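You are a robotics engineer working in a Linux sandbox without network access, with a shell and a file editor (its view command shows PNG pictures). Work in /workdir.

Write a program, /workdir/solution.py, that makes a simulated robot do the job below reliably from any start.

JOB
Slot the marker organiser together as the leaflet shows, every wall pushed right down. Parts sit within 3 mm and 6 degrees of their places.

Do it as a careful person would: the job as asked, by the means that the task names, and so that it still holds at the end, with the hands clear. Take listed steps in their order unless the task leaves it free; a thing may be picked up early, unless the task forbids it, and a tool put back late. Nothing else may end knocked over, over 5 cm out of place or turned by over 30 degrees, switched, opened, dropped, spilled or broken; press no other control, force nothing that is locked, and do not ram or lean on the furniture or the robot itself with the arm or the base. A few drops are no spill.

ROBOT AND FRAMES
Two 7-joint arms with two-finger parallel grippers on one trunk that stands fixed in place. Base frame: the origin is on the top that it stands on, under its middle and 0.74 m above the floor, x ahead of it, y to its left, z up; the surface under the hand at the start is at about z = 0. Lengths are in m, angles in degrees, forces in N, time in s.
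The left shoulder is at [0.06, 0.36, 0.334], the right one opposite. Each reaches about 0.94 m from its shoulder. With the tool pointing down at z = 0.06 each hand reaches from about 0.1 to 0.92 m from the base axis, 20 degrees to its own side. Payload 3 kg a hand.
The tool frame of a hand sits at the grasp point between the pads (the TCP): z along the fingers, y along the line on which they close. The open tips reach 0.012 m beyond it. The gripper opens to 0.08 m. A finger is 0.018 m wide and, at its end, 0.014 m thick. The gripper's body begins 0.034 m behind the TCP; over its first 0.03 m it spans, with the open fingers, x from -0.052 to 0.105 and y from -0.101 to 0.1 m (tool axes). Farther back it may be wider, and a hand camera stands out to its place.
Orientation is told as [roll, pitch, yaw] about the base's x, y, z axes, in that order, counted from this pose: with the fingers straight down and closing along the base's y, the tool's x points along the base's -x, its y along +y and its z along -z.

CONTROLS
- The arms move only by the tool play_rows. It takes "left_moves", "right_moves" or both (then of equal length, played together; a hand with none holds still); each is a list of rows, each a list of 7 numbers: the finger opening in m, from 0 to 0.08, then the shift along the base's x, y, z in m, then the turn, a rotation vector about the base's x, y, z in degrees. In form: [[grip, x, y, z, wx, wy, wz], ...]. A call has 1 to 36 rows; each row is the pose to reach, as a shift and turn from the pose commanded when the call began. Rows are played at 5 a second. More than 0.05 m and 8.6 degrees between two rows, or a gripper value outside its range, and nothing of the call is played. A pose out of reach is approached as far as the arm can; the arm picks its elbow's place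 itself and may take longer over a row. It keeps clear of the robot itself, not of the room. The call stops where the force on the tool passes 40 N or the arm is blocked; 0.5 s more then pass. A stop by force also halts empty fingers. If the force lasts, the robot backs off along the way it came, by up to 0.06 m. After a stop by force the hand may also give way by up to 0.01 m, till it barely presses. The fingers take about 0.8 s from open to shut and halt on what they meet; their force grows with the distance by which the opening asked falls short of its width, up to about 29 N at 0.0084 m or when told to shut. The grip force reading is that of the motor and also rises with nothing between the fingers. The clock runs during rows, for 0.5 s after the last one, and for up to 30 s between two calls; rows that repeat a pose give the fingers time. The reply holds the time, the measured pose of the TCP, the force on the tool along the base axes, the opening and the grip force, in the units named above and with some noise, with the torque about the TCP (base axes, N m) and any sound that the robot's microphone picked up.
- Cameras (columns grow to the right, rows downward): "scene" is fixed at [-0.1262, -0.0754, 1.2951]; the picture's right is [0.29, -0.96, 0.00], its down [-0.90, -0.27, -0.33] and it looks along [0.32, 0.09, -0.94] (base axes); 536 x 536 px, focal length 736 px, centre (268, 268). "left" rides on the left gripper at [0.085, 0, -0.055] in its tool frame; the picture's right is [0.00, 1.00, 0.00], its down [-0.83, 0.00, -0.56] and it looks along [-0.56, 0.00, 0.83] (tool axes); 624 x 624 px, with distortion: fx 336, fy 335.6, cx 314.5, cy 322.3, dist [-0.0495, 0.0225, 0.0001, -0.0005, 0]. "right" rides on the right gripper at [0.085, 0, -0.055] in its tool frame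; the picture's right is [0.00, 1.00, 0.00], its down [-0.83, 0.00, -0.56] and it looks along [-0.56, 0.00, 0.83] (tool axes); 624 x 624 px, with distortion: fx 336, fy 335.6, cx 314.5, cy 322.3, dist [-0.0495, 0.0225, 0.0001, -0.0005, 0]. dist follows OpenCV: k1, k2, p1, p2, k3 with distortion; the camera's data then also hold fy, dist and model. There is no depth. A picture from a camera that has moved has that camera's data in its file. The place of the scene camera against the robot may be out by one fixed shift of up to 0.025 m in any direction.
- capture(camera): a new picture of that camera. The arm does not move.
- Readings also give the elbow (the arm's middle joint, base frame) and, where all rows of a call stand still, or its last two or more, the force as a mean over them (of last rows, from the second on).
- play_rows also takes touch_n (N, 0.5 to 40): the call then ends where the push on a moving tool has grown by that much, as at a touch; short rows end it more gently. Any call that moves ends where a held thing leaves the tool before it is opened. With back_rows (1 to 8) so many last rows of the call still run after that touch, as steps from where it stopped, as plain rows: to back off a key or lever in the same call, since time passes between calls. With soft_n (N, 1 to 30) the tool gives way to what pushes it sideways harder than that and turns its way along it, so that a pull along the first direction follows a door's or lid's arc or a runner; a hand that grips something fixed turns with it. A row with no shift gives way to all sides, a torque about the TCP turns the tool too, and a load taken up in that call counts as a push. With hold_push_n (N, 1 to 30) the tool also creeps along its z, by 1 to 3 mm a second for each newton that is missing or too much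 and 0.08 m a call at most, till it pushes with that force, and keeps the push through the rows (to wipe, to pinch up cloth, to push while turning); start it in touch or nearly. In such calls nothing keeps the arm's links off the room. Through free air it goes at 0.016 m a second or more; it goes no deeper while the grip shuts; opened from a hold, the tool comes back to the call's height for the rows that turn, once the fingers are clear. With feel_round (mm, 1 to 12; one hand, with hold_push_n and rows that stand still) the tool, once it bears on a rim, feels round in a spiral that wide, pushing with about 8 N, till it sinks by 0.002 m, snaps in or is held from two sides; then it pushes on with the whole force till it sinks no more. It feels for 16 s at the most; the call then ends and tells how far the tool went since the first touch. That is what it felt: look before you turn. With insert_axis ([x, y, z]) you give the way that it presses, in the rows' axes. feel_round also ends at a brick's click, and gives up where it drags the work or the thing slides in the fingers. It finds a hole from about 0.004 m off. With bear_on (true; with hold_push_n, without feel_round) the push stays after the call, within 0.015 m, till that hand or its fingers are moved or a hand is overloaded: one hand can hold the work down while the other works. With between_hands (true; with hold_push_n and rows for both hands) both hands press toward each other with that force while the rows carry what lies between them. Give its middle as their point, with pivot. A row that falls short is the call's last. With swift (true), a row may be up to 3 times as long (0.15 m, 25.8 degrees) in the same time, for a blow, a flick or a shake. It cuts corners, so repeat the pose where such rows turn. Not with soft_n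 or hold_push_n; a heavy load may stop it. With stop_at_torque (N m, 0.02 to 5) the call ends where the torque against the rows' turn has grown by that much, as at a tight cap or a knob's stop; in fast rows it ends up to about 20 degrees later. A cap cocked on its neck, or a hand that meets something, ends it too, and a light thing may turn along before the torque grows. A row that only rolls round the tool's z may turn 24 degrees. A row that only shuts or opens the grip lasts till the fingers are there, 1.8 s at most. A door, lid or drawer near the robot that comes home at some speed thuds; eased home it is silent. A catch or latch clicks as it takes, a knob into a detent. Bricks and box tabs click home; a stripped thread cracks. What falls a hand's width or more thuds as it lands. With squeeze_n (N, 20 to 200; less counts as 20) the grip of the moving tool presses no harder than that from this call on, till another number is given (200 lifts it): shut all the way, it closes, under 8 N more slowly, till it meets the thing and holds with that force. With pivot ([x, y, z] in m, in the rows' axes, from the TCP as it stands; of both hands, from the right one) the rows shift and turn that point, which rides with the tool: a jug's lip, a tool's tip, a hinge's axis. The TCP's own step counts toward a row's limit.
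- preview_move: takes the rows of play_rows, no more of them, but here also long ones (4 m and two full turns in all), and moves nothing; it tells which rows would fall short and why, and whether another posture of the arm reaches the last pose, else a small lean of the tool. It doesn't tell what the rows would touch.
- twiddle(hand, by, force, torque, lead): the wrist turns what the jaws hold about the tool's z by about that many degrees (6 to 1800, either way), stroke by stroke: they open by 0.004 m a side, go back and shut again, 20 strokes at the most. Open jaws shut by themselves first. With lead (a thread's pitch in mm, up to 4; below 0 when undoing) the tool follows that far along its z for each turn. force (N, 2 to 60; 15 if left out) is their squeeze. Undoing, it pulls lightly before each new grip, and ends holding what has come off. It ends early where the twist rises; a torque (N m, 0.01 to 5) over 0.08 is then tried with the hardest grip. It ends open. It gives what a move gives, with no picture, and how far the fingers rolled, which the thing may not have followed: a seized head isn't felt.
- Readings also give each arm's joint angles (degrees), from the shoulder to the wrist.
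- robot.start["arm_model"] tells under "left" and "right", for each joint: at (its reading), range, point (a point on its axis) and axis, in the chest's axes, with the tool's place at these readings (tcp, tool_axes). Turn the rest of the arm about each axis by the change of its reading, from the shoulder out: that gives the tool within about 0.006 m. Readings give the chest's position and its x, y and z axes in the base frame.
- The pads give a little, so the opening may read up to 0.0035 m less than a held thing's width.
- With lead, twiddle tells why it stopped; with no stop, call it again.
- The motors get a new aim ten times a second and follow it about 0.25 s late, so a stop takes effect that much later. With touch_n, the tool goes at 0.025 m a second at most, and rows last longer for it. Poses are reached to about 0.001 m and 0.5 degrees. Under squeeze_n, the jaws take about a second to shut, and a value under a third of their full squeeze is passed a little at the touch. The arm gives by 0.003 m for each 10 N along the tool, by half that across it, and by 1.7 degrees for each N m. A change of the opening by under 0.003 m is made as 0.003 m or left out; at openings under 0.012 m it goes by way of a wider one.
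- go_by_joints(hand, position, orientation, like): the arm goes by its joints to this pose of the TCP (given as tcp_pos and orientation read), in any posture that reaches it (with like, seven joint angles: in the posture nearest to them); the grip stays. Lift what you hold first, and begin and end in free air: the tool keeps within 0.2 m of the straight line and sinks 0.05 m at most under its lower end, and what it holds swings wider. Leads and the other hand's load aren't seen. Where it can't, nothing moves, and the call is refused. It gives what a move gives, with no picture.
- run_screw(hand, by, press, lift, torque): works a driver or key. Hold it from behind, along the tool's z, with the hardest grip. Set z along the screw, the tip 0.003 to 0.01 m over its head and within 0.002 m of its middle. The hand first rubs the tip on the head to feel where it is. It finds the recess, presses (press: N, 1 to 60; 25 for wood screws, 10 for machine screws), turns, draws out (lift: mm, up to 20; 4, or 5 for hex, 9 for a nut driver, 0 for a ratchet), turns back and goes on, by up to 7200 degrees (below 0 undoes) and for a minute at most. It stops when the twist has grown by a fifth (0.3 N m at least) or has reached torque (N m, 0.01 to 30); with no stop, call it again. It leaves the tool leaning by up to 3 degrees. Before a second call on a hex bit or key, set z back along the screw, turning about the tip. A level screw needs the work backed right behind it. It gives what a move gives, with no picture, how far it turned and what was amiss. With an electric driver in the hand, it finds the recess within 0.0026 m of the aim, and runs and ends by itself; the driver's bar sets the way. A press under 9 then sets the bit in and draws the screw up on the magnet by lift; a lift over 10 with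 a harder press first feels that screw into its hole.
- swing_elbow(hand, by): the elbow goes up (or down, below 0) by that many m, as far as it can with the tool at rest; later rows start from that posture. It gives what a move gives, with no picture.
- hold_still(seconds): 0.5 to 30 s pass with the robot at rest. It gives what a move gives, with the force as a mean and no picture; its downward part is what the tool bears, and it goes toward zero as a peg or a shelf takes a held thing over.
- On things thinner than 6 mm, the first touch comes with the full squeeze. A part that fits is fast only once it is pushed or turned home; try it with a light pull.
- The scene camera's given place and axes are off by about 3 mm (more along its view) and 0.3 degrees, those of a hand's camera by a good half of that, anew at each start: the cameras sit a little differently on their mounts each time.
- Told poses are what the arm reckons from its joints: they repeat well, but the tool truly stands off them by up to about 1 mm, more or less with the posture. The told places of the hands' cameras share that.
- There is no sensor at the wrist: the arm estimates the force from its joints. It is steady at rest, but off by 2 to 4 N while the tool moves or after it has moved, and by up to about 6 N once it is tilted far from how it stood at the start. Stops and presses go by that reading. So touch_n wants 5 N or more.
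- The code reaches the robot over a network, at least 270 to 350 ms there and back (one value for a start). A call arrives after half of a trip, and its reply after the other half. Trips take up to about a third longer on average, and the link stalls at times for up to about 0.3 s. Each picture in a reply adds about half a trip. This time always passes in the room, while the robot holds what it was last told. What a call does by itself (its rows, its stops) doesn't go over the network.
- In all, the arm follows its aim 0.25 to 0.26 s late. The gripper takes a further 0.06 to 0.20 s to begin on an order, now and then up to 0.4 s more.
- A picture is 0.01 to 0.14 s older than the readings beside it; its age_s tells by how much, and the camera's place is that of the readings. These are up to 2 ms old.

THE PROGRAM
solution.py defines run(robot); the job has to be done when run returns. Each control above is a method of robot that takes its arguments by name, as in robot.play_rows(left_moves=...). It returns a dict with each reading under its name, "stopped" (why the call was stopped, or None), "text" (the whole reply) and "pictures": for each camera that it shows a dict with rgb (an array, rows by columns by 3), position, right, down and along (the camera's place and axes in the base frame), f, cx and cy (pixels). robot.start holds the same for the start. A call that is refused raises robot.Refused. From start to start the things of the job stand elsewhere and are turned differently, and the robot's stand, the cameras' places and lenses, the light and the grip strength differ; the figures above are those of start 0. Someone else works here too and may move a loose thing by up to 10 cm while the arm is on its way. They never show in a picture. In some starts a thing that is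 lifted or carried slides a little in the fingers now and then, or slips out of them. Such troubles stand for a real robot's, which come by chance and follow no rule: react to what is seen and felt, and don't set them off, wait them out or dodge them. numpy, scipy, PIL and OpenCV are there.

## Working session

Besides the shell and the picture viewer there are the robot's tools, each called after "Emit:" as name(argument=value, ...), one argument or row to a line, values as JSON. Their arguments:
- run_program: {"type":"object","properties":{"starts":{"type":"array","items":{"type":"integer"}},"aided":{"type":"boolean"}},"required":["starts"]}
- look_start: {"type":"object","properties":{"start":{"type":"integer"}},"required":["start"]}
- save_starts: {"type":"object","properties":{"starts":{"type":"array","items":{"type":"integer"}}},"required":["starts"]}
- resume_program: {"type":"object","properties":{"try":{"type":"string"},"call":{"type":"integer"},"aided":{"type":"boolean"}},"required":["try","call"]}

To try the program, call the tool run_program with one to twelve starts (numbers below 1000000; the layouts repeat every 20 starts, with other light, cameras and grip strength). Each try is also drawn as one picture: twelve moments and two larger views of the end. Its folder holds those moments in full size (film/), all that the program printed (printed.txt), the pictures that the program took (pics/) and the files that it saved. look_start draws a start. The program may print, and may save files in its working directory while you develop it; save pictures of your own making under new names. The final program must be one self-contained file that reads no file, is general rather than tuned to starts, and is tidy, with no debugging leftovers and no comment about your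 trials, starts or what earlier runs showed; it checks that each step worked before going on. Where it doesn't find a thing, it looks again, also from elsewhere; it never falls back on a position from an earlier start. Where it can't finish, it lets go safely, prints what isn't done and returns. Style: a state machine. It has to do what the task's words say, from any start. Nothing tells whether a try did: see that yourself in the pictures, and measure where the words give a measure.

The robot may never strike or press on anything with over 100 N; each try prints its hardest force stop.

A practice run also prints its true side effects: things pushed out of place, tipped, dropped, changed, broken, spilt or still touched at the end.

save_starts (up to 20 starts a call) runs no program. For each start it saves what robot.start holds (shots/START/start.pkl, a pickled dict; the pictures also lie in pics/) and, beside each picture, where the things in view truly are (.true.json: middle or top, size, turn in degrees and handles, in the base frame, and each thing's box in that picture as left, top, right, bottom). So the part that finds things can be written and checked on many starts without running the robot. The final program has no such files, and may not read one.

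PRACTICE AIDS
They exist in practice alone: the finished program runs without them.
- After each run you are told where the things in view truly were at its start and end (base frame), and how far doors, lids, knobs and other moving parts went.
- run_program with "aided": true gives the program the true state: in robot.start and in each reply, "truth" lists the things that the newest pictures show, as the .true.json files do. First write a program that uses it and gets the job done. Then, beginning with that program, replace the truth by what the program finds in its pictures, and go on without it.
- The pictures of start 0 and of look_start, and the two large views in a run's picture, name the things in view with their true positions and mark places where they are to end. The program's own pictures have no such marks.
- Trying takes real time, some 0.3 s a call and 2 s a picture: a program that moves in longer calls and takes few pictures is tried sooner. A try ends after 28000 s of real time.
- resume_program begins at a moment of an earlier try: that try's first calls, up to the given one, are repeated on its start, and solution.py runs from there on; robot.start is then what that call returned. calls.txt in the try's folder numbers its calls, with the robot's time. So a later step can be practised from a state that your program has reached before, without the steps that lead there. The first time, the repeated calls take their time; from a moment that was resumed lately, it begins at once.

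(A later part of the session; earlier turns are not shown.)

View /workdir/runs/002_start1/pics/000_scene.png

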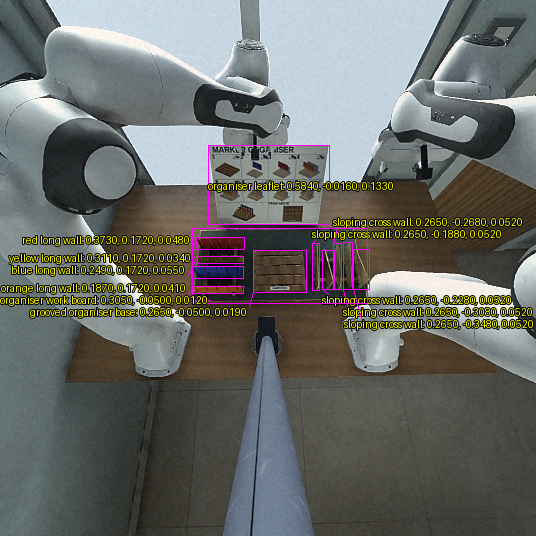

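```bash
cd /workdir; python3 -c "
import json,pickle,numpy as np
for s in range(20):
    d=pickle.load(open(f'shots/{s}/start.pkl','rb'))
    p=d['pictures']['scene']
    print('==',s,'L',d['left_tcp_pos'],d['left_orientation'],'R',d['right_tcp_pos'],d['right_orientation'],'chest',d['chest position'],d['chest axes'][0],d.get('head pan, tilt'), list(d['pictures']))
    print('  scene',p['position'],p['along'],p['f'],p['rgb'].shape,p.get('dist'),p.get('model'))
    for c in ('left','right'):
        p=d['pictures'][c]; print('  ',c,p['f'],p['cx'],p['cy'],p['rgb'].shape,p.get('dist'),p.get('model'), np.round(p['position']-np.array(d[c+'_tcp_pos']),4),p['along'])
    seen={}
    for c in ('scene','left','right'):
        for t in json.load(open(f'shots/{s}/pics/000_{c}.true.json'))['things']:
            seen[(t['name'],tuple(t['centre']))]=t
    for t in seen.values(): print('    ',t['name'],t['centre'],t['size'],t['yaw'],{k:v for k,v in t.items() if k not in ('name','centre','size','yaw','box','foot_top_z','tilt')})
" > /tmp/all.txt; head -c 29000 /tmp/all.txt
```

```text
== 0 L [0.6132, 0.3102, 0.3162] [0.0, 0.0, 0.0] R [0.536, -0.2016, 0.3554] [0.0, 0.0, 0.0] chest [-0.0, 0.0002, 0.334] [1.0, 0.0, 0.0] None ['scene', 'right', 'left']
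  scene [-0.1262 -0.0754  1.2951] [ 0.3154  0.0946 -0.9442] 736.3 (536, 536, 3) None None
   left 336.0 314.5 322.3 (624, 624, 3) [-0.0495  0.0225  0.0001 -0.0005  0.    ] radial [-0.0846  0.0007  0.0542] [ 0.5616  0.0027 -0.8274]
   right 336.0 314.5 322.3 (624, 624, 3) [-0.0495  0.0225  0.0001 -0.0005  0.    ] radial [-0.0849 -0.0005  0.0553] [ 0.5616  0.0028 -0.8275]
     yellow long wall [0.311, 0.272, 0.034] [0.17, 0.004, 0.049] -90.0 {}
     orange long wall [0.187, 0.272, 0.041] [0.17, 0.004, 0.063] -90.0 {}
     red long wall [0.373, 0.272, 0.048] [0.17, 0.004, 0.077] -90.0 {}
     blue long wall [0.249, 0.272, 0.055] [0.17, 0.004, 0.091] -90.0 {}
     sloping cross wall [0.265, -0.088, 0.052] [0.15, 0.004, 0.087] 0.0 {}
     sloping cross wall [0.265, -0.128, 0.052] [0.15, 0.004, 0.087] -180.0 {}
     sloping cross wall [0.265, -0.168, 0.052] [0.15, 0.004, 0.087] 0.0 {}
     sloping cross wall [0.265, -0.208, 0.052] [0.15, 0.004, 0.087] 0.0 {}
     sloping cross wall [0.265, -0.248, 0.052] [0.15, 0.004, 0.087] -180.0 {}
     organiser leaflet [0.587, 0.034, 0.133] [0.42, 0.193, 0.265] -90.0 {}
== 1 L [0.585, 0.0254, 0.2821] [-0.1, 0.0, 0.2] R [0.4379, -0.3884, 0.3466] [0.0, 0.1, 0.0] chest [-0.0001, 0.0001, 0.334] [1.0, 0.0004, 0.0] [-1.1, 65.9] ['scene', 'right', 'left']
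  scene [-0.0902 -0.0013  0.8672] [ 0.4086 -0.0078 -0.9127] 236.4 (536, 536, 3) None None
   left 336.0 314.5 322.3 (624, 624, 3) [-0.0495  0.0225  0.0001 -0.0005  0.    ] radial [-0.0845 -0.001   0.0545] [ 5.630e-01 -4.000e-04 -8.265e-01]
   right 336.0 314.5 322.3 (624, 624, 3) [-0.0495  0.0225  0.0001 -0.0005  0.    ] radial [-0.0857 -0.0002  0.0554] [ 5.622e-01 -3.000e-04 -8.270e-01]
     yellow long wall [0.311, 0.172, 0.034] [0.17, 0.004, 0.049] -90.0 {}
     orange long wall [0.187, 0.172, 0.041] [0.17, 0.004, 0.063] -90.0 {}
     red long wall [0.373, 0.172, 0.048] [0.17, 0.004, 0.077] -90.0 {}
     blue long wall [0.249, 0.172, 0.055] [0.17, 0.004, 0.091] -90.0 {}
     sloping cross wall [0.265, -0.188, 0.052] [0.15, 0.004, 0.087] 0.0 {}
     sloping cross wall [0.265, -0.228, 0.052] [0.15, 0.004, 0.087] -180.0 {}
     sloping cross wall [0.265, -0.268, 0.052] [0.15, 0.004, 0.087] 0.0 {}
     sloping cross wall [0.265, -0.308, 0.052] [0.15, 0.004, 0.087] 0.0 {}
     sloping cross wall [0.265, -0.348, 0.052] [0.15, 0.004, 0.087] -180.0 {}
     organiser leaflet [0.584, -0.016, 0.133] [0.42, 0.193, 0.265] -91.0 {}
     organiser work board [0.305, -0.05, 0.012] [0.64, 0.31, 0.023] -90.0 {}
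     grooved organiser base [0.265, -0.05, 0.019] [0.192, 0.164, 0.02] -90.0 {}
== 2 L [0.5448, 0.1817, 0.3231] [0.0, 0.0, 0.0] R [0.5172, -0.2234, 0.3487] [0.0, 0.0, 0.0] chest [-0.0001, 0.0001, 0.3342] [1.0, 0.0, 0.0] None ['scene', 'right', 'left']
  scene [ 0.1602 -0.1047  0.9698] [ 0.1363  0.1375 -0.9811] 554.6 (536, 536, 3) None None
   left 336.0 314.5 322.3 (624, 624, 3) [-0.0495  0.0225  0.0001 -0.0005  0.    ] radial [-0.0855 -0.0006  0.0544] [ 5.612e-01 -8.000e-04 -8.277e-01]
   right 336.0 314.5 322.3 (624, 624, 3) [-0.0495  0.0225  0.0001 -0.0005  0.    ] radial [-0.0852  0.0005  0.055 ] [ 5.618e-01 -6.000e-04 -8.273e-01]
     yellow long wall [0.361, 0.222, 0.034] [0.17, 0.004, 0.049] -90.0 {}
     orange long wall [0.237, 0.222, 0.041] [0.17, 0.004, 0.063] -90.0 {}
     red long wall [0.423, 0.222, 0.048] [0.17, 0.004, 0.077] -90.0 {}
     blue long wall [0.299, 0.222, 0.055] [0.17, 0.004, 0.091] -90.0 {}
     sloping cross wall [0.315, -0.138, 0.052] [0.15, 0.004, 0.087] 0.0 {}
     sloping cross wall [0.315, -0.178, 0.052] [0.15, 0.004, 0.087] -180.0 {}
     sloping cross wall [0.315, -0.218, 0.052] [0.15, 0.004, 0.087] 0.0 {}
     sloping cross wall [0.315, -0.258, 0.052] [0.15, 0.004, 0.087] 0.0 {}
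     sloping cross wall [0.315, -0.298, 0.052] [0.15, 0.004, 0.087] -180.0 {}
     organiser leaflet [0.636, -0.092, 0.133] [0.42, 0.193, 0.265] -93.0 {}
     organiser work board [0.355, 0.0, 0.012] [0.64, 0.31, 0.023] -90.0 {}
     grooved organiser base [0.315, 0.0, 0.019] [0.192, 0.164, 0.02] -90.0 {}
== 3 L [0.6291, 0.1399, 0.2788] [0.0, 0.0, 0.0] R [0.4068, -0.3668, 0.3451] [-0.2, 0.1, 0.0] chest [0.0001, 0.0001, 0.3339] [1.0, 0.0, 0.0] None ['scene', 'right', 'left']
  scene [0.1379 0.0155 0.9616] [ 0.194  -0.0443 -0.98  ] 591.4 (536, 536, 3) None None
   left 336.0 314.5 322.3 (624, 624, 3) [-0.0495  0.0225  0.0001 -0.0005  0.    ] radial [-0.0851 -0.0009  0.0544] [ 0.5625 -0.001  -0.8268]
   right 336.0 314.5 322.3 (624, 624, 3) [-0.0495  0.0225  0.0001 -0.0005  0.    ] radial [-0.085   0.0007  0.0556] [ 0.5609 -0.0029 -0.8278]
     yellow long wall [0.361, 0.172, 0.034] [0.17, 0.004, 0.049] -90.0 {}
     orange long wall [0.237, 0.172, 0.041] [0.17, 0.004, 0.063] -90.0 {}
     red long wall [0.423, 0.172, 0.048] [0.17, 0.004, 0.077] -90.0 {}
     blue long wall [0.299, 0.172, 0.055] [0.17, 0.004, 0.091] -90.0 {}
     sloping cross wall [0.315, -0.188, 0.052] [0.15, 0.004, 0.087] 0.0 {}
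     sloping cross wall [0.315, -0.228, 0.052] [0.15, 0.004, 0.087] -180.0 {}
     sloping cross wall [0.315, -0.268, 0.052] [0.15, 0.004, 0.087] 0.0 {}
     sloping cross wall [0.315, -0.308, 0.052] [0.15, 0.004, 0.087] 0.0 {}
     sloping cross wall [0.315, -0.348, 0.052] [0.15, 0.004, 0.087] -180.0 {}
     organiser leaflet [0.629, 0.069, 0.133] [0.42, 0.193, 0.265] -91.0 {}
     organiser work board [0.355, -0.05, 0.012] [0.64, 0.31, 0.023] -90.0 {}
     grooved organiser base [0.315, -0.05, 0.019] [0.192, 0.164, 0.02] -90.0 {}
== 4 L [0.5092, 0.2967, 0.2683] [0.0, 0.0, 0.0] R [0.6594, -0.1859, 0.3464] [0.0, 0.0, 0.0] chest [-0.0, 0.0, 0.3339] [1.0, 0.0, 0.0] None ['scene', 'right', 'left']
  scene [0.0247 0.0235 0.9633] [ 0.3995  0.0419 -0.9158] 577.2 (536, 536, 3) None None
   left 336.0 314.5 322.3 (624, 624, 3) [-0.0495  0.0225  0.0001 -0.0005  0.    ] radial [-0.0844  0.0003  0.0542] [ 0.5614  0.0012 -0.8275]
   right 336.0 314.5 322.3 (624, 624, 3) [-0.0495  0.0225  0.0001 -0.0005  0.    ] radial [-0.0851 -0.0008  0.0554] [ 0.562   0.0017 -0.8272]
     yellow long wall [0.361, 0.272, 0.034] [0.17, 0.004, 0.049] -90.0 {}
     orange long wall [0.237, 0.272, 0.041] [0.17, 0.004, 0.063] -90.0 {}
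     red long wall [0.423, 0.272, 0.048] [0.17, 0.004, 0.077] -90.0 {}
     blue long wall [0.299, 0.272, 0.055] [0.17, 0.004, 0.091] -90.0 {}
     sloping cross wall [0.315, -0.088, 0.052] [0.15, 0.004, 0.087] 0.0 {}
     sloping cross wall [0.315, -0.128, 0.052] [0.15, 0.004, 0.087] -180.0 {}
     sloping cross wall [0.315, -0.168, 0.052] [0.15, 0.004, 0.087] 0.0 {}
     sloping cross wall [0.315, -0.208, 0.052] [0.15, 0.004, 0.087] 0.0 {}
     sloping cross wall [0.315, -0.248, 0.052] [0.15, 0.004, 0.087] -180.0 {}
     organiser leaflet [0.629, 0.0, 0.133] [0.42, 0.193, 0.265] -91.0 {}
     organiser work board [0.355, 0.05, 0.012] [0.64, 0.31, 0.023] -90.0 {}
     grooved organiser base [0.315, 0.05, 0.019] [0.192, 0.164, 0.02] -90.0 {}
== 5 L [0.4762, 0.4735, 0.3152] [0.1, 0.1, 0.0] R [0.5553, -0.0711, 0.252] [0.0, 0.0, 0.0] chest [-0.0001, -0.0001, 0.334] [1.0, 0.0, 0.0] None ['scene', 'right', 'left']
  scene [ 0.1185 -0.0882  0.9331] [ 0.2415  0.3221 -0.9154] 511.6 (536, 536, 3) None None
   left 336.0 314.5 322.3 (624, 624, 3) [-0.0495  0.0225  0.0001 -0.0005  0.    ] radial [-0.0854  0.0005  0.0545] [ 0.5622  0.0013 -0.8271]
   right 336.0 314.5 322.3 (624, 624, 3) [-0.0495  0.0225  0.0001 -0.0005  0.    ] radial [-0.0844 -0.0001  0.0555] [ 5.629e-01 -2.000e-04 -8.264e-01]
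     yellow long wall [0.361, 0.372, 0.034] [0.17, 0.004, 0.049] -90.0 {}
     orange long wall [0.237, 0.372, 0.041] [0.17, 0.004, 0.063] -90.0 {}
     red long wall [0.423, 0.372, 0.048] [0.17, 0.004, 0.077] -90.0 {}
     blue long wall [0.299, 0.372, 0.055] [0.17, 0.004, 0.091] -90.0 {}
     sloping cross wall [0.315, 0.012, 0.052] [0.15, 0.004, 0.087] 0.0 {}
     sloping cross wall [0.315, -0.028, 0.052] [0.15, 0.004, 0.087] -180.0 {}
     sloping cross wall [0.315, -0.068, 0.052] [0.15, 0.004, 0.087] 0.0 {}
     sloping cross wall [0.315, -0.108, 0.052] [0.15, 0.004, 0.087] 0.0 {}
     sloping cross wall [0.315, -0.148, 0.052] [0.15, 0.004, 0.087] -180.0 {}
     organiser leaflet [0.634, 0.135, 0.133] [0.42, 0.193, 0.265] -93.0 {}
     organiser work board [0.355, 0.15, 0.012] [0.64, 0.31, 0.023] -90.0 {}
     grooved organiser base [0.315, 0.15, 0.019] [0.192, 0.164, 0.02] -90.0 {}
== 6 L [0.4823, 0.2086, 0.322] [0.0, 0.0, 0.1] R [0.5338, -0.1996, 0.327] [0.0, 0.0, 0.0] chest [-0.0001, -0.0002, 0.3338] [1.0, 0.0004, 0.0] None ['scene', 'right', 'left']
  scene [0.0794 0.0616 0.9867] [ 0.1999 -0.0091 -0.9798] 654.6 (536, 536, 3) None None
   left 336.0 314.5 322.3 (624, 624, 3) [-0.0495  0.0225  0.0001 -0.0005  0.    ] radial [-0.0842  0.0001  0.054 ] [ 0.5627  0.0017 -0.8266]
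   right 336.0 314.5 322.3 (624, 624, 3) [-0.0495  0.0225  0.0001 -0.0005  0.    ] radial [-0.0854 -0.0007  0.0551] [ 0.563   0.0017 -0.8265]
     yellow long wall [0.311, 0.272, 0.034] [0.17, 0.004, 0.049] -90.0 {}
     orange long wall [0.187, 0.272, 0.041] [0.17, 0.004, 0.063] -90.0 {}
     red long wall [0.373, 0.272, 0.048] [0.17, 0.004, 0.077] -90.0 {}
     blue long wall [0.249, 0.272, 0.055] [0.17, 0.004, 0.091] -90.0 {}
     sloping cross wall [0.265, -0.088, 0.052] [0.15, 0.004, 0.087] 0.0 {}
     sloping cross wall [0.265, -0.128, 0.052] [0.15, 0.004, 0.087] -180.0 {}
     sloping cross wall [0.265, -0.168, 0.052] [0.15, 0.004, 0.087] 0.0 {}
     sloping cross wall [0.265, -0.208, 0.052] [0.15, 0.004, 0.087] 0.0 {}
     sloping cross wall [0.265, -0.248, 0.052] [0.15, 0.004, 0.087] -180.0 {}
     organiser leaflet [0.588, 0.057, 0.133] [0.42, 0.193, 0.265] -91.0 {}
     organiser work board [0.305, 0.05, 0.012] [0.64, 0.31, 0.023] -90.0 {}
     grooved organiser base [0.265, 0.05, 0.019] [0.192, 0.164, 0.02] -90.0 {}
== 7 L [0.52, 0.3531, 0.2608] [0.1, 0.0, -0.1] R [0.6223, -0.1208, 0.3414] [-0.1, 0.0, 0.0] chest [0.0, 0.0, 0.3339] [1.0, 0.0, 0.0] None ['scene', 'right', 'left']
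  scene [0.1009 0.0237 0.9694] [ 0.2217  0.0816 -0.9717] 618.3 (536, 536, 3) None None
   left 336.0 314.5 322.3 (624, 624, 3) [-0.0495  0.0225  0.0001 -0.0005  0.    ] radial [-0.0862  0.0004  0.054 ] [ 0.5639 -0.0013 -0.8258]
   right 336.0 314.5 322.3 (624, 624, 3) [-0.0495  0.0225  0.0001 -0.0005  0.    ] radial [-0.0845  0.0007  0.0551] [ 0.5632 -0.0019 -0.8263]
     yellow long wall [0.361, 0.322, 0.034] [0.17, 0.004, 0.049] -90.0 {}
     orange long wall [0.237, 0.322, 0.041] [0.17, 0.004, 0.063] -90.0 {}
     red long wall [0.423, 0.322, 0.048] [0.17, 0.004, 0.077] -90.0 {}
     blue long wall [0.299, 0.322, 0.055] [0.17, 0.004, 0.091] -90.0 {}
     sloping cross wall [0.315, -0.038, 0.052] [0.15, 0.004, 0.087] 0.0 {}
     sloping cross wall [0.315, -0.078, 0.052] [0.15, 0.004, 0.087] -180.0 {}
     sloping cross wall [0.315, -0.118, 0.052] [0.15, 0.004, 0.087] 0.0 {}
     sloping cross wall [0.315, -0.158, 0.052] [0.15, 0.004, 0.087] 0.0 {}
     sloping cross wall [0.315, -0.198, 0.052] [0.15, 0.004, 0.087] -180.0 {}
     organiser leaflet [0.637, 0.121, 0.133] [0.42, 0.193, 0.265] -88.0 {}
     organiser work board [0.355, 0.1, 0.012] [0.64, 0.31, 0.023] -90.0 {}
     grooved organiser base [0.315, 0.1, 0.019] [0.192, 0.164, 0.02] -90.0 {}
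== 8 L [0.6087, 0.3066, 0.2789] [0.0, 0.0, 0.0] R [0.5438, -0.2031, 0.3057] [0.0, -0.1, 0.2] chest [-0.0, 0.0002, 0.334] [1.0, 0.0004, 0.0] [14.5, 68.8] ['scene', 'right', 'left']
  scene [-0.0971  0.0162  0.8638] [ 0.3508  0.0908 -0.932 ] 228.2 (536, 536, 3) None None
   left 336.0 314.5 322.3 (624, 624, 3) [-0.0495  0.0225  0.0001 -0.0005  0.    ] radial [-0.0858  0.0004  0.0543] [ 5.626e-01  7.000e-04 -8.267e-01]
   right 336.0 314.5 322.3 (624, 624, 3) [-0.0495  0.0225  0.0001 -0.0005  0.    ] radial [-0.0849  0.      0.0549] [ 0.5633  0.0022 -0.8262]
     yellow long wall [0.311, 0.272, 0.034] [0.17, 0.004, 0.049] -90.0 {}
     orange long wall [0.187, 0.272, 0.041] [0.17, 0.004, 0.063] -90.0 {}
     red long wall [0.373, 0.272, 0.048] [0.17, 0.004, 0.077] -90.0 {}
     blue long wall [0.249, 0.272, 0.055] [0.17, 0.004, 0.091] -90.0 {}
     sloping cross wall [0.265, -0.088, 0.052] [0.15, 0.004, 0.087] 0.0 {}
     sloping cross wall [0.265, -0.128, 0.052] [0.15, 0.004, 0.087] -180.0 {}
     sloping cross wall [0.265, -0.168, 0.052] [0.15, 0.004, 0.087] 0.0 {}
     sloping cross wall [0.265, -0.208, 0.052] [0.15, 0.004, 0.087] 0.0 {}
     sloping cross wall [0.265, -0.248, 0.052] [0.15, 0.004, 0.087] -180.0 {}
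     organiser leaflet [0.578, 0.078, 0.133] [0.42, 0.193, 0.265] -92.0 {}
== 9 L [0.5577, 0.0441, 0.3233] [0.0, 0.0, 0.0] R [0.4712, -0.3359, 0.2594] [0.0, 0.0, 0.1] chest [0.0, -0.0001, 0.334] [1.0, 0.0004, 0.0] None ['scene', 'right', 'left']
  scene [ 0.1601 -0.7806  0.3786] [ 0.2545  0.9132 -0.3182] 650.2 (536, 536, 3) None None
   left 336.0 314.5 322.3 (624, 624, 3) [-0.0495  0.0225  0.0001 -0.0005  0.    ] radial [-0.0845  0.0002  0.0544] [ 5.634e-01  4.000e-04 -8.262e-01]
   right 336.0 314.5 322.3 (624, 624, 3) [-0.0495  0.0225  0.0001 -0.0005  0.    ] radial [-0.0849 -0.0009  0.0553] [ 5.628e-01  7.000e-04 -8.265e-01]
     yellow long wall [0.361, 0.172, 0.034] [0.17, 0.004, 0.049] -90.0 {}
     orange long wall [0.237, 0.172, 0.041] [0.17, 0.004, 0.063] -90.0 {}
     red long wall [0.423, 0.172, 0.048] [0.17, 0.004, 0.077] -90.0 {}
     blue long wall [0.299, 0.172, 0.055] [0.17, 0.004, 0.091] -90.0 {}
     sloping cross wall [0.315, -0.188, 0.052] [0.15, 0.004, 0.087] 0.0 {}
     sloping cross wall [0.315, -0.228, 0.052] [0.15, 0.004, 0.087] -180.0 {}
     sloping cross wall [0.315, -0.268, 0.052] [0.15, 0.004, 0.087] 0.0 {}
     sloping cross wall [0.315, -0.308, 0.052] [0.15, 0.004, 0.087] 0.0 {}
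     sloping cross wall [0.315, -0.348, 0.052] [0.15, 0.004, 0.087] -180.0 {}
     organiser leaflet [0.627, -0.059, 0.133] [0.42, 0.193, 0.265] -90.0 {}
     organiser work board [0.355, -0.05, 0.012] [0.64, 0.31, 0.023] -90.0 {}
     grooved organiser base [0.315, -0.05, 0.019] [0.192, 0.164, 0.02] -90.0 {}
== 10 L [0.5023, 0.2504, 0.2516] [0.0, 0.0, 0.0] R [0.5043, -0.1585, 0.35] [0.0, 0.1, 0.0] chest [0.0, -0.0001, 0.3339] [1.0, 0.0, 0.0] None ['scene', 'right', 'left']
  scene [0.0806 0.2193 0.9442] [ 0.1964 -0.2946 -0.9352] 541.1 (536, 536, 3) None None
   left 336.0 314.5 322.3 (624, 624, 3) [-0.0495  0.0225  0.0001 -0.0005  0.    ] radial [-0.0852  0.0008  0.0543] [ 5.628e-01 -2.000e-04 -8.267e-01]
   right 336.0 314.5 322.3 (624, 624, 3) [-0.0495  0.0225  0.0001 -0.0005  0.    ] radial [-0.0845  0.      0.0554] [ 5.611e-01 -7.000e-04 -8.278e-01]
     yellow long wall [0.311, 0.272, 0.034] [0.17, 0.004, 0.049] -90.0 {}
     orange long wall [0.187, 0.272, 0.041] [0.17, 0.004, 0.063] -90.0 {}
     red long wall [0.373, 0.272, 0.048] [0.17, 0.004, 0.077] -90.0 {}
     blue long wall [0.249, 0.272, 0.055] [0.17, 0.004, 0.091] -90.0 {}
     sloping cross wall [0.265, -0.088, 0.052] [0.15, 0.004, 0.087] 0.0 {}
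     sloping cross wall [0.265, -0.128, 0.052] [0.15, 0.004, 0.087] -180.0 {}
     sloping cross wall [0.265, -0.168, 0.052] [0.15, 0.004, 0.087] 0.0 {}
     sloping cross wall [0.265, -0.208, 0.052] [0.15, 0.004, 0.087] 0.0 {}
     sloping cross wall [0.265, -0.248, 0.052] [0.15, 0.004, 0.087] -180.0 {}
     organiser leaflet [0.577, 0.033, 0.133] [0.42, 0.193, 0.265] -90.0 {}
     organiser work board [0.305, 0.05, 0.012] [0.64, 0.31, 0.023] -90.0 {}
     grooved organiser base [0.265, 0.05, 0.019] [0.192, 0.164, 0.02] -90.0 {}
== 11 L [0.6055, 0.2272, 0.3403] [0.0, 0.0, 0.1] R [0.5756, -0.2843, 0.329] [0.0, -0.1, 0.1] chest [-0.0, 0.0001, 0.334] [1.0, 0.0004, 0.0] None ['scene', 'right', 'left']
  scene [0.1122 0.0525 0.9904] [ 0.2207 -0.0681 -0.973 ] 612.6 (536, 536, 3) None None
   left 336.0 314.5 322.3 (624, 624, 3) [-0.0495  0.0225  0.0001 -0.0005  0.    ] radial [-0.0852 -0.0009  0.0542] [ 5.618e-01  4.000e-04 -8.273e-01]
   right 336.0 314.5 322.3 (624, 624, 3) [-0.0495  0.0225  0.0001 -0.0005  0.    ] radial [-0.0853  0.0004  0.0549] [ 0.563  -0.     -0.8265]
     yellow long wall [0.361, 0.222, 0.034] [0.17, 0.004, 0.049] -90.0 {}
     orange long wall [0.237, 0.222, 0.041] [0.17, 0.004, 0.063] -90.0 {}
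     red long wall [0.423, 0.222, 0.048] [0.17, 0.004, 0.077] -90.0 {}
     blue long wall [0.299, 0.222, 0.055] [0.17, 0.004, 0.091] -90.0 {}
     sloping cross wall [0.315, -0.138, 0.052] [0.15, 0.004, 0.087] 0.0 {}
     sloping cross wall [0.315, -0.178, 0.052] [0.15, 0.004, 0.087] -180.0 {}
     sloping cross wall [0.315, -0.218, 0.052] [0.15, 0.004, 0.087] 0.0 {}
     sloping cross wall [0.315, -0.258, 0.052] [0.15, 0.004, 0.087] 0.0 {}
     sloping cross wall [0.315, -0.298, 0.052] [0.15, 0.004, 0.087] -180.0 {}
     organiser leaflet [0.639, -0.003, 0.133] [0.42, 0.193, 0.265] -93.0 {}
== 12 L [0.5527, 0.4077, 0.2552] [-0.1, -0.1, 0.3] R [0.5438, -0.0733, 0.3338] [0.0, 0.0, 0.0] chest [-0.0, 0.0, 0.3341] [1.0, 0.0, 0.0] None ['scene', 'right', 'left']
  scene [0.1529 0.0339 0.9608] [ 0.1738  0.108  -0.9788] 559.7 (536, 536, 3) None None
   left 336.0 314.5 322.3 (624, 624, 3) [-0.0495  0.0225  0.0001 -0.0005  0.    ] radial [-0.085  -0.0014  0.0542] [ 0.5629  0.0013 -0.8265]
   right 336.0 314.5 322.3 (624, 624, 3) [-0.0495  0.0225  0.0001 -0.0005  0.    ] radial [-0.0854  0.0005  0.0551] [ 0.5617 -0.     -0.8274]
     yellow long wall [0.361, 0.372, 0.034] [0.17, 0.004, 0.049] -90.0 {}
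     orange long wall [0.237, 0.372, 0.041] [0.17, 0.004, 0.063] -90.0 {}
     red long wall [0.423, 0.372, 0.048] [0.17, 0.004, 0.077] -90.0 {}
     blue long wall [0.299, 0.372, 0.055] [0.17, 0.004, 0.091] -90.0 {}
     sloping cross wall [0.315, 0.012, 0.052] [0.15, 0.004, 0.087] 0.0 {}
     sloping cross wall [0.315, -0.028, 0.052] [0.15, 0.004, 0.087] -180.0 {}
     sloping cross wall [0.315, -0.068, 0.052] [0.15, 0.004, 0.087] 0.0 {}
     sloping cross wall [0.315, -0.108, 0.052] [0.15, 0.004, 0.087] 0.0 {}
     sloping cross wall [0.315, -0.148, 0.052] [0.15, 0.004, 0.087] -180.0 {}
     organiser leaflet [0.63, 0.064, 0.133] [0.42, 0.193, 0.265] -91.0 {}
     organiser work board [0.355, 0.15, 0.012] [0.64, 0.31, 0.023] -90.0 {}
     grooved organiser base [0.315, 0.15, 0.019] [0.192, 0.164, 0.02] -90.0 {}
== 13 L [0.5692, 0.3358, 0.2616] [0.0, 0.0, 0.0] R [0.5025, -0.2441, 0.2698] [0.0, 0.0, 0.0] chest [0.0001, 0.0001, 0.3341] [1.0, 0.0, 0.0] None ['scene', 'right', 'left']
  scene [ 0.1345 -0.0625  0.9807] [ 0.1592  0.1414 -0.9771] 562.2 (536, 536, 3) None None
   left 336.0 314.5 322.3 (624, 624, 3) [-0.0495  0.0225  0.0001 -0.0005  0.    ] radial [-0.0848 -0.0006  0.0546] [ 0.5626  0.     -0.8267]
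   right 336.0 314.5 322.3 (624, 624, 3) [-0.0495  0.0225  0.0001 -0.0005  0.    ] radial [-0.0853  0.      0.0552] [ 5.628e-01  3.000e-04 -8.266e-01]
     yellow long wall [0.361, 0.272, 0.034] [0.17, 0.004, 0.049] -90.0 {}
     orange long wall [0.237, 0.272, 0.041] [0.17, 0.004, 0.063] -90.0 {}
     red long wall [0.423, 0.272, 0.048] [0.17, 0.004, 0.077] -90.0 {}
     blue long wall [0.299, 0.272, 0.055] [0.17, 0.004, 0.091] -90.0 {}
     sloping cross wall [0.315, -0.088, 0.052] [0.15, 0.004, 0.087] 0.0 {}
     sloping cross wall [0.315, -0.128, 0.052] [0.15, 0.004, 0.087] -180.0 {}
     sloping cross wall [0.315, -0.168, 0.052] [0.15, 0.004, 0.087] 0.0 {}
     sloping cross wall [0.315, -0.208, 0.052] [0.15, 0.004, 0.087] 0.0 {}
     sloping cross wall [0.315, -0.248, 0.052] [0.15, 0.004, 0.087] -180.0 {}
     organiser leaflet [0.635, 0.066, 0.133] [0.42, 0.193, 0.265] -89.0 {}
     organiser work board [0.355, 0.05, 0.012] [0.64, 0.31, 0.023] -90.0 {}
     grooved organiser base [0.315, 0.05, 0.019] [0.192, 0.164, 0.02] -90.0 {}
== 14 L [0.5754, 0.2603, 0.2836] [0.0, 0.0, 0.0] R [0.6352, -0.2291, 0.3541] [0.0, 0.0, 0.0] chest [-0.0, 0.0002, 0.3341] [1.0, 0.0, 0.0] [0.9, 66.0] ['scene', 'right', 'left']
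  scene [-0.0905  0.0011  0.8671] [ 0.406   0.0066 -0.9138] 272.2 (536, 536, 3) None None
   left 336.0 314.5 322.3 (624, 624, 3) [-0.0495  0.0225  0.0001 -0.0005  0.    ] radial [-0.0843 -0.0005  0.0539] [ 5.618e-01 -1.000e-04 -8.272e-01]
   right 336.0 314.5 322.3 (624, 624, 3) [-0.0495  0.0225  0.0001 -0.0005  0.    ] radial [-0.0857 -0.0002  0.0554] [ 5.615e-01 -3.000e-04 -8.275e-01]
     yellow long wall [0.311, 0.272, 0.034] [0.17, 0.004, 0.049] -90.0 {}
     orange long wall [0.187, 0.272, 0.041] [0.17, 0.004, 0.063] -90.0 {}
     red long wall [0.373, 0.272, 0.048] [0.17, 0.004, 0.077] -90.0 {}
     blue long wall [0.249, 0.272, 0.055] [0.17, 0.004, 0.091] -90.0 {}
     sloping cross wall [0.265, -0.088, 0.052] [0.15, 0.004, 0.087] 0.0 {}
     sloping cross wall [0.265, -0.128, 0.052] [0.15, 0.004, 0.087] -180.0 {}
     sloping cross wall [0.265, -0.168, 0.052] [0.15, 0.004, 0.087] 0.0 {}
     sloping cross wall [0.265, -0.208, 0.052] [0.15, 0.004, 0.087] 0.0 {}
     sloping cross wall [0.265, -0.248, 0.052] [0.15, 0.004, 0.087] -180.0 {}
     organiser leaflet [0.588, 0.034, 0.133] [0.42, 0.193, 0.265] -90.0 {}
     organiser work board [0.305, 0.05, 0.012] [0.64, 0.31, 0.023] -90.0 {}
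== 15 L [0.5944, 0.3159, 0.2755] [0.0, 0.0, 0.0] R [0.5475, -0.1741, 0.3542] [0.0, 0.0, 0.1] chest [0.0, -0.0001, 0.334] [1.0, 0.0004, 0.0] [3.5, 65.8] ['scene', 'right', 'left']
  scene [-0.0902  0.0042  0.8674] [ 0.4094  0.0251 -0.912 ] 237.9 (536, 536, 3) None None
   left 336.0 314.5 322.3 (624, 624, 3) [-0.0495  0.0225  0.0001 -0.0005  0.    ] radial [-0.0842 -0.0006  0.0541] [ 0.5623  0.001  -0.827 ]
   right 336.0 314.5 322.3 (624, 624, 3) [-0.0495  0.0225  0.0001 -0.0005  0.    ] radial [-0.0854 -0.0002  0.0554] [ 0.5619  0.002  -0.8272]
     yellow long wall [0.311, 0.272, 0.034] [0.17, 0.004, 0.049] -90.0 {}
     orange long wall [0.187, 0.272, 0.041] [0.17, 0.004, 0.063] -90.0 {}
     red long wall [0.373, 0.272, 0.048] [0.17, 0.004, 0.077] -90.0 {}
     blue long wall [0.249, 0.272, 0.055] [0.17, 0.004, 0.091] -90.0 {}
     sloping cross wall [0.265, -0.088, 0.052] [0.15, 0.004, 0.087] 0.0 {}
     sloping cross wall [0.265, -0.128, 0.052] [0.15, 0.004, 0.087] -180.0 {}
     sloping cross wall [0.265, -0.168, 0.052] [0.15, 0.004, 0.087] 0.0 {}
     sloping cross wall [0.265, -0.208, 0.052] [0.15, 0.004, 0.087] 0.0 {}
     sloping cross wall [0.265, -0.248, 0.052] [0.15, 0.004, 0.087] -180.0 {}
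     organiser leaflet [0.583, 0.03, 0.133] [0.42, 0.193, 0.265] -91.0 {}
== 16 L [0.614, 0.1379, 0.2863] [0.0, 0.0, 0.0] R [0.4629, -0.2233, 0.2967] [0.0, 0.0, 0.0] chest [0.0, -0.0001, 0.3342] [1.0, 0.0004, 0.0] None ['scene', 'right', 'left']
  scene [0.0907 0.1287 0.926 ] [ 0.248  -0.1763 -0.9526] 527.7 (536, 536, 3) None None
   left 336.0 314.5 322.3 (624, 624, 3) [-0.0495  0.0225  0.0001 -0.0005  0.    ] radial [-0.0844  0.0005  0.0544] [ 5.618e-01  4.000e-04 -8.273e-01]
   right 336.0 314.5 322.3 (624, 624, 3) [-0.0495  0.0225  0.0001 -0.0005  0.    ] radial [-0.0849 -0.0004  0.0554] [ 0.562   0.0016 -0.8272]
     yellow long wall [0.361, 0.222, 0.034] [0.17, 0.004, 0.049] -90.0 {}
     orange long wall [0.237, 0.222, 0.041] [0.17, 0.004, 0.063] -90.0 {}
     red long wall [0.423, 0.222, 0.048] [0.17, 0.004, 0.077] -90.0 {}
     blue long wall [0.299, 0.222, 0.055] [0.17, 0.004, 0.091] -90.0 {}
     sloping cross wall [0.315, -0.138, 0.052] [0.15, 0.004, 0.087] 0.0 {}
     sloping cross wall [0.315, -0.178, 0.052] [0.15, 0.004, 0.087] -180.0 {}
     sloping cross wall [0.315, -0.218, 0.052] [0.15, 0.004, 0.087] 0.0 {}
     sloping cross wall [0.315, -0.258, 0.052] [0.15, 0.004, 0.087] 0.0 {}
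     sloping cross wall [0.315, -0.298, 0.052] [0.15, 0.004, 0.087] -180.0 {}
     organiser leaflet [0.631, 0.009, 0.133] [0.42, 0.193, 0.265] -92.0 {}
     organiser work board [0.355, 0.0, 0.012] [0.64, 0.31, 0.023] -90.0 {}
     grooved organiser base [0.315, 0.0, 0.019] [0.192, 0.164, 0.02] -90.0 {}
== 17 L [0.5106, 0.127, 0.3113] [0.0, 0.0, 0.0] R [0.5531, -0.3074, 0.3373] [0.0, 0.0, 0.1] chest [-0.0, 0.0001, 0.3341] [1.0, 0.0, 0.0] None ['scene', 'right', 'left']
  scene [ 0.1014 -0.6331  0.7147] [ 0.3816  0.6332 -0.6734] 634.5 (536, 536, 3) None None
   left 336.0 314.5 322.3 (624, 624, 3) [-0.0495  0.0225  0.0001 -0.0005  0.    ] radial [-0.0858  0.0005  0.054 ] [ 0.5628 -0.0009 -0.8266]
   right 336.0 314.5 322.3 (624, 624, 3) [-0.0495  0.0225  0.0001 -0.0005  0.    ] radial [-0.0847  0.0005  0.0554] [ 5.628e-01  1.000e-04 -8.265e-01]
     yellow long wall [0.361, 0.222, 0.034] [0.17, 0.004, 0.049] -90.0 {}
     orange long wall [0.237, 0.222, 0.041] [0.17, 0.004, 0.063] -90.0 {}
     red long wall [0.423, 0.222, 0.048] [0.17, 0.004, 0.077] -90.0 {}
     blue long wall [0.299, 0.222, 0.055] [0.17, 0.004, 0.091] -90.0 {}
     sloping cross wall [0.315, -0.138, 0.052] [0.15, 0.004, 0.087] 0.0 {}
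     sloping cross wall [0.315, -0.178, 0.052] [0.15, 0.004, 0.087] -180.0 {}
     sloping cross wall [0.315, -0.218, 0.052] [0.15, 0.004, 0.087] 0.0 {}
     sloping cross wall [0.315, -0.258, 0.052] [0.15, 0.004, 0.087] 0.0 {}
     sloping cross wall [0.315, -0.298, 0.052] [0.15, 0.004, 0.087] -180.0 {}
     organiser leaflet [0.635, -0.001, 0.133] [0.42, 0.193, 0.265] -92.0 {}
     organiser work board [0.355, 0.0, 0.012] [0.64, 0.31, 0.023] -90.0 {}
     grooved organiser base [0.315, 0.0, 0.019] [0.192, 0.164, 0.02] -90.0 {}
== 18 L [0.5182, 0.245, 0.3063] [0.0, 0.0, 0.0] R [0.5259, -0.1496, 0.359] [0.0, 0.0, 0.0] chest [-0.0001, 0.0002, 0.3338] [1.0, 0.0, 0.0] None ['scene', 'right', 'left']
  scene [0.0301 0.1351 0.9472] [ 0.3548 -0.1727 -0.9189] 543.0 (536, 536, 3) None None
   left 336.0 314.5 322.3 (624, 624, 3) [-0.0495  0.0225  0.0001 -0.0005  0.    ] radial [-0.0859 -0.0002  0.0543] [ 5.630e-01 -4.000e-04 -8.265e-01]
   right 336.0 314.5 322.3 (624, 624, 3) [-0.0495  0.0225  0.0001 -0.0005  0.    ] radial [-0.085   0.0005  0.0553] [ 5.625e-01 -5.000e-04 -8.268e-01]
     yellow long wall [0.311, 0.272, 0.034] [0.17, 0.004, 0.049] -90.0 {}
     orange long wall [0.187, 0.272, 0.041] [0.17, 0.004, 0.063] -90.0 {}
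     red long wall [0.373, 0.272, 0.048] [0.17, 0.004, 0.077] -90.0 {}
     blue long wall [0.249, 0.272, 0.055] [0.17, 0.004, 0.091] -90.0 {}
     sloping cross wall [0.265, -0.088, 0.052] [0.15, 0.004, 0.087] 0.0 {}
     sloping cross wall [0.265, -0.128, 0.052] [0.15, 0.004, 0.087] -180.0 {}
     sloping cross wall [0.265, -0.168, 0.052] [0.15, 0.004, 0.087] 0.0 {}
     sloping cross wall [0.265, -0.208, 0.052] [0.15, 0.004, 0.087] 0.0 {}
     sloping cross wall [0.265, -0.248, 0.052] [0.15, 0.004, 0.087] -180.0 {}
     organiser leaflet [0.585, 0.05, 0.133] [0.42, 0.193, 0.265] -90.0 {}
     organiser work board [0.305, 0.05, 0.012] [0.64, 0.31, 0.023] -90.0 {}
     grooved organiser base [0.265, 0.05, 0.019] [0.192, 0.164, 0.02] -90.0 {}
== 19 L [0.6075, 0.2914, 0.2923] [0.0, 0.0, 0.0] R [0.5295, -0.1814, 0.2906] [0.0, 0.0, 0.0] chest [-0.0, 0.0001, 0.3339] [1.0, 0.0, 0.0] None ['scene', 'right', 'left']
  scene [0.0877 0.0749 0.9863] [ 0.199  -0.0382 -0.9793] 616.7 (536, 536, 3) None None
   left 336.0 314.5 322.3 (624, 624, 3) [-0.0495  0.0225  0.0001 -0.0005  0.    ] radial [-0.0854  0.0009  0.0544] [ 0.5621 -0.0019 -0.827 ]
   right 336.0 314.5 322.3 (624, 624, 3) [-0.0495  0.0225  0.0001 -0.0005  0.    ] radial [-0.0843 -0.0001  0.0553] [ 0.5622 -0.0016 -0.827 ]
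     yellow long wall [0.311, 0.272, 0.034] [0.17, 0.004, 0.049] -90.0 {}
     orange long wall [0.187, 0.272, 0.041] [0.17, 0.004, 0.063] -90.0 {}
     red long wall [0.373, 0.272, 0.048] [0.17, 0.004, 0.077] -90.0 {}
     blue long wall [0.249, 0.272, 0.055] [0.17, 0.004, 0.091] -90.0 {}
     sloping cross wall [0.265, -0.088, 0.052] [0.15, 0.004, 0.087] 0.0 {}
     sloping cross wall [0.265, -0.128, 0.052] [0.15, 0.004, 0.087] -180.0 {}
     sloping cross wall [0.265, -0.168, 0.052] [0.15, 0.004, 0.087] 0.0 {}
     sloping cross wall [0.265, -0.208, 0.052] [0.15, 0.004, 0.087] 0.0 {}
     sloping cross wall [0.265, -0.248, 0.052] [0.15, 0.004, 0.087] -180.0 {}
     organiser leaflet [0.585, 0.05, 0.133] [0.42, 0.193, 0.265] -90.0 {}
     organiser work board [0.305, 0.05, 0.012] [0.64, 0.31, 0.023] -90.0 {}
     grooved organiser base [0.265, 0.05, 0.019] [0.192, 0.164, 0.02] -90.0 {}
```

```bash
cd /workdir; mkdir -p my; python3 -c "
import pickle,numpy as np,cv2
for k in range(2):
  ims=[]
  for s in range(k*10,k*10+10):
    d=pickle.load(open(f'shots/{s}/start.pkl','rb'))
    im=d['pictures']['scene']['rgb'][:,:,::-1].copy()
    im=cv2.resize(im,(480,480),interpolation=cv2.INTER_AREA)
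    cv2.putText(im,str(s),(5,25),0,0.9,(0,255,255),2)
    ims.append(im)
  ims+= [np.zeros_like(ims[0])]*2
  cv2.imwrite(f'my/scenes{k}.png',np.vstack([np.hstack(ims[i*4:i*4+4]) for i in range(3)]))
"
```

```text
(no output)
```

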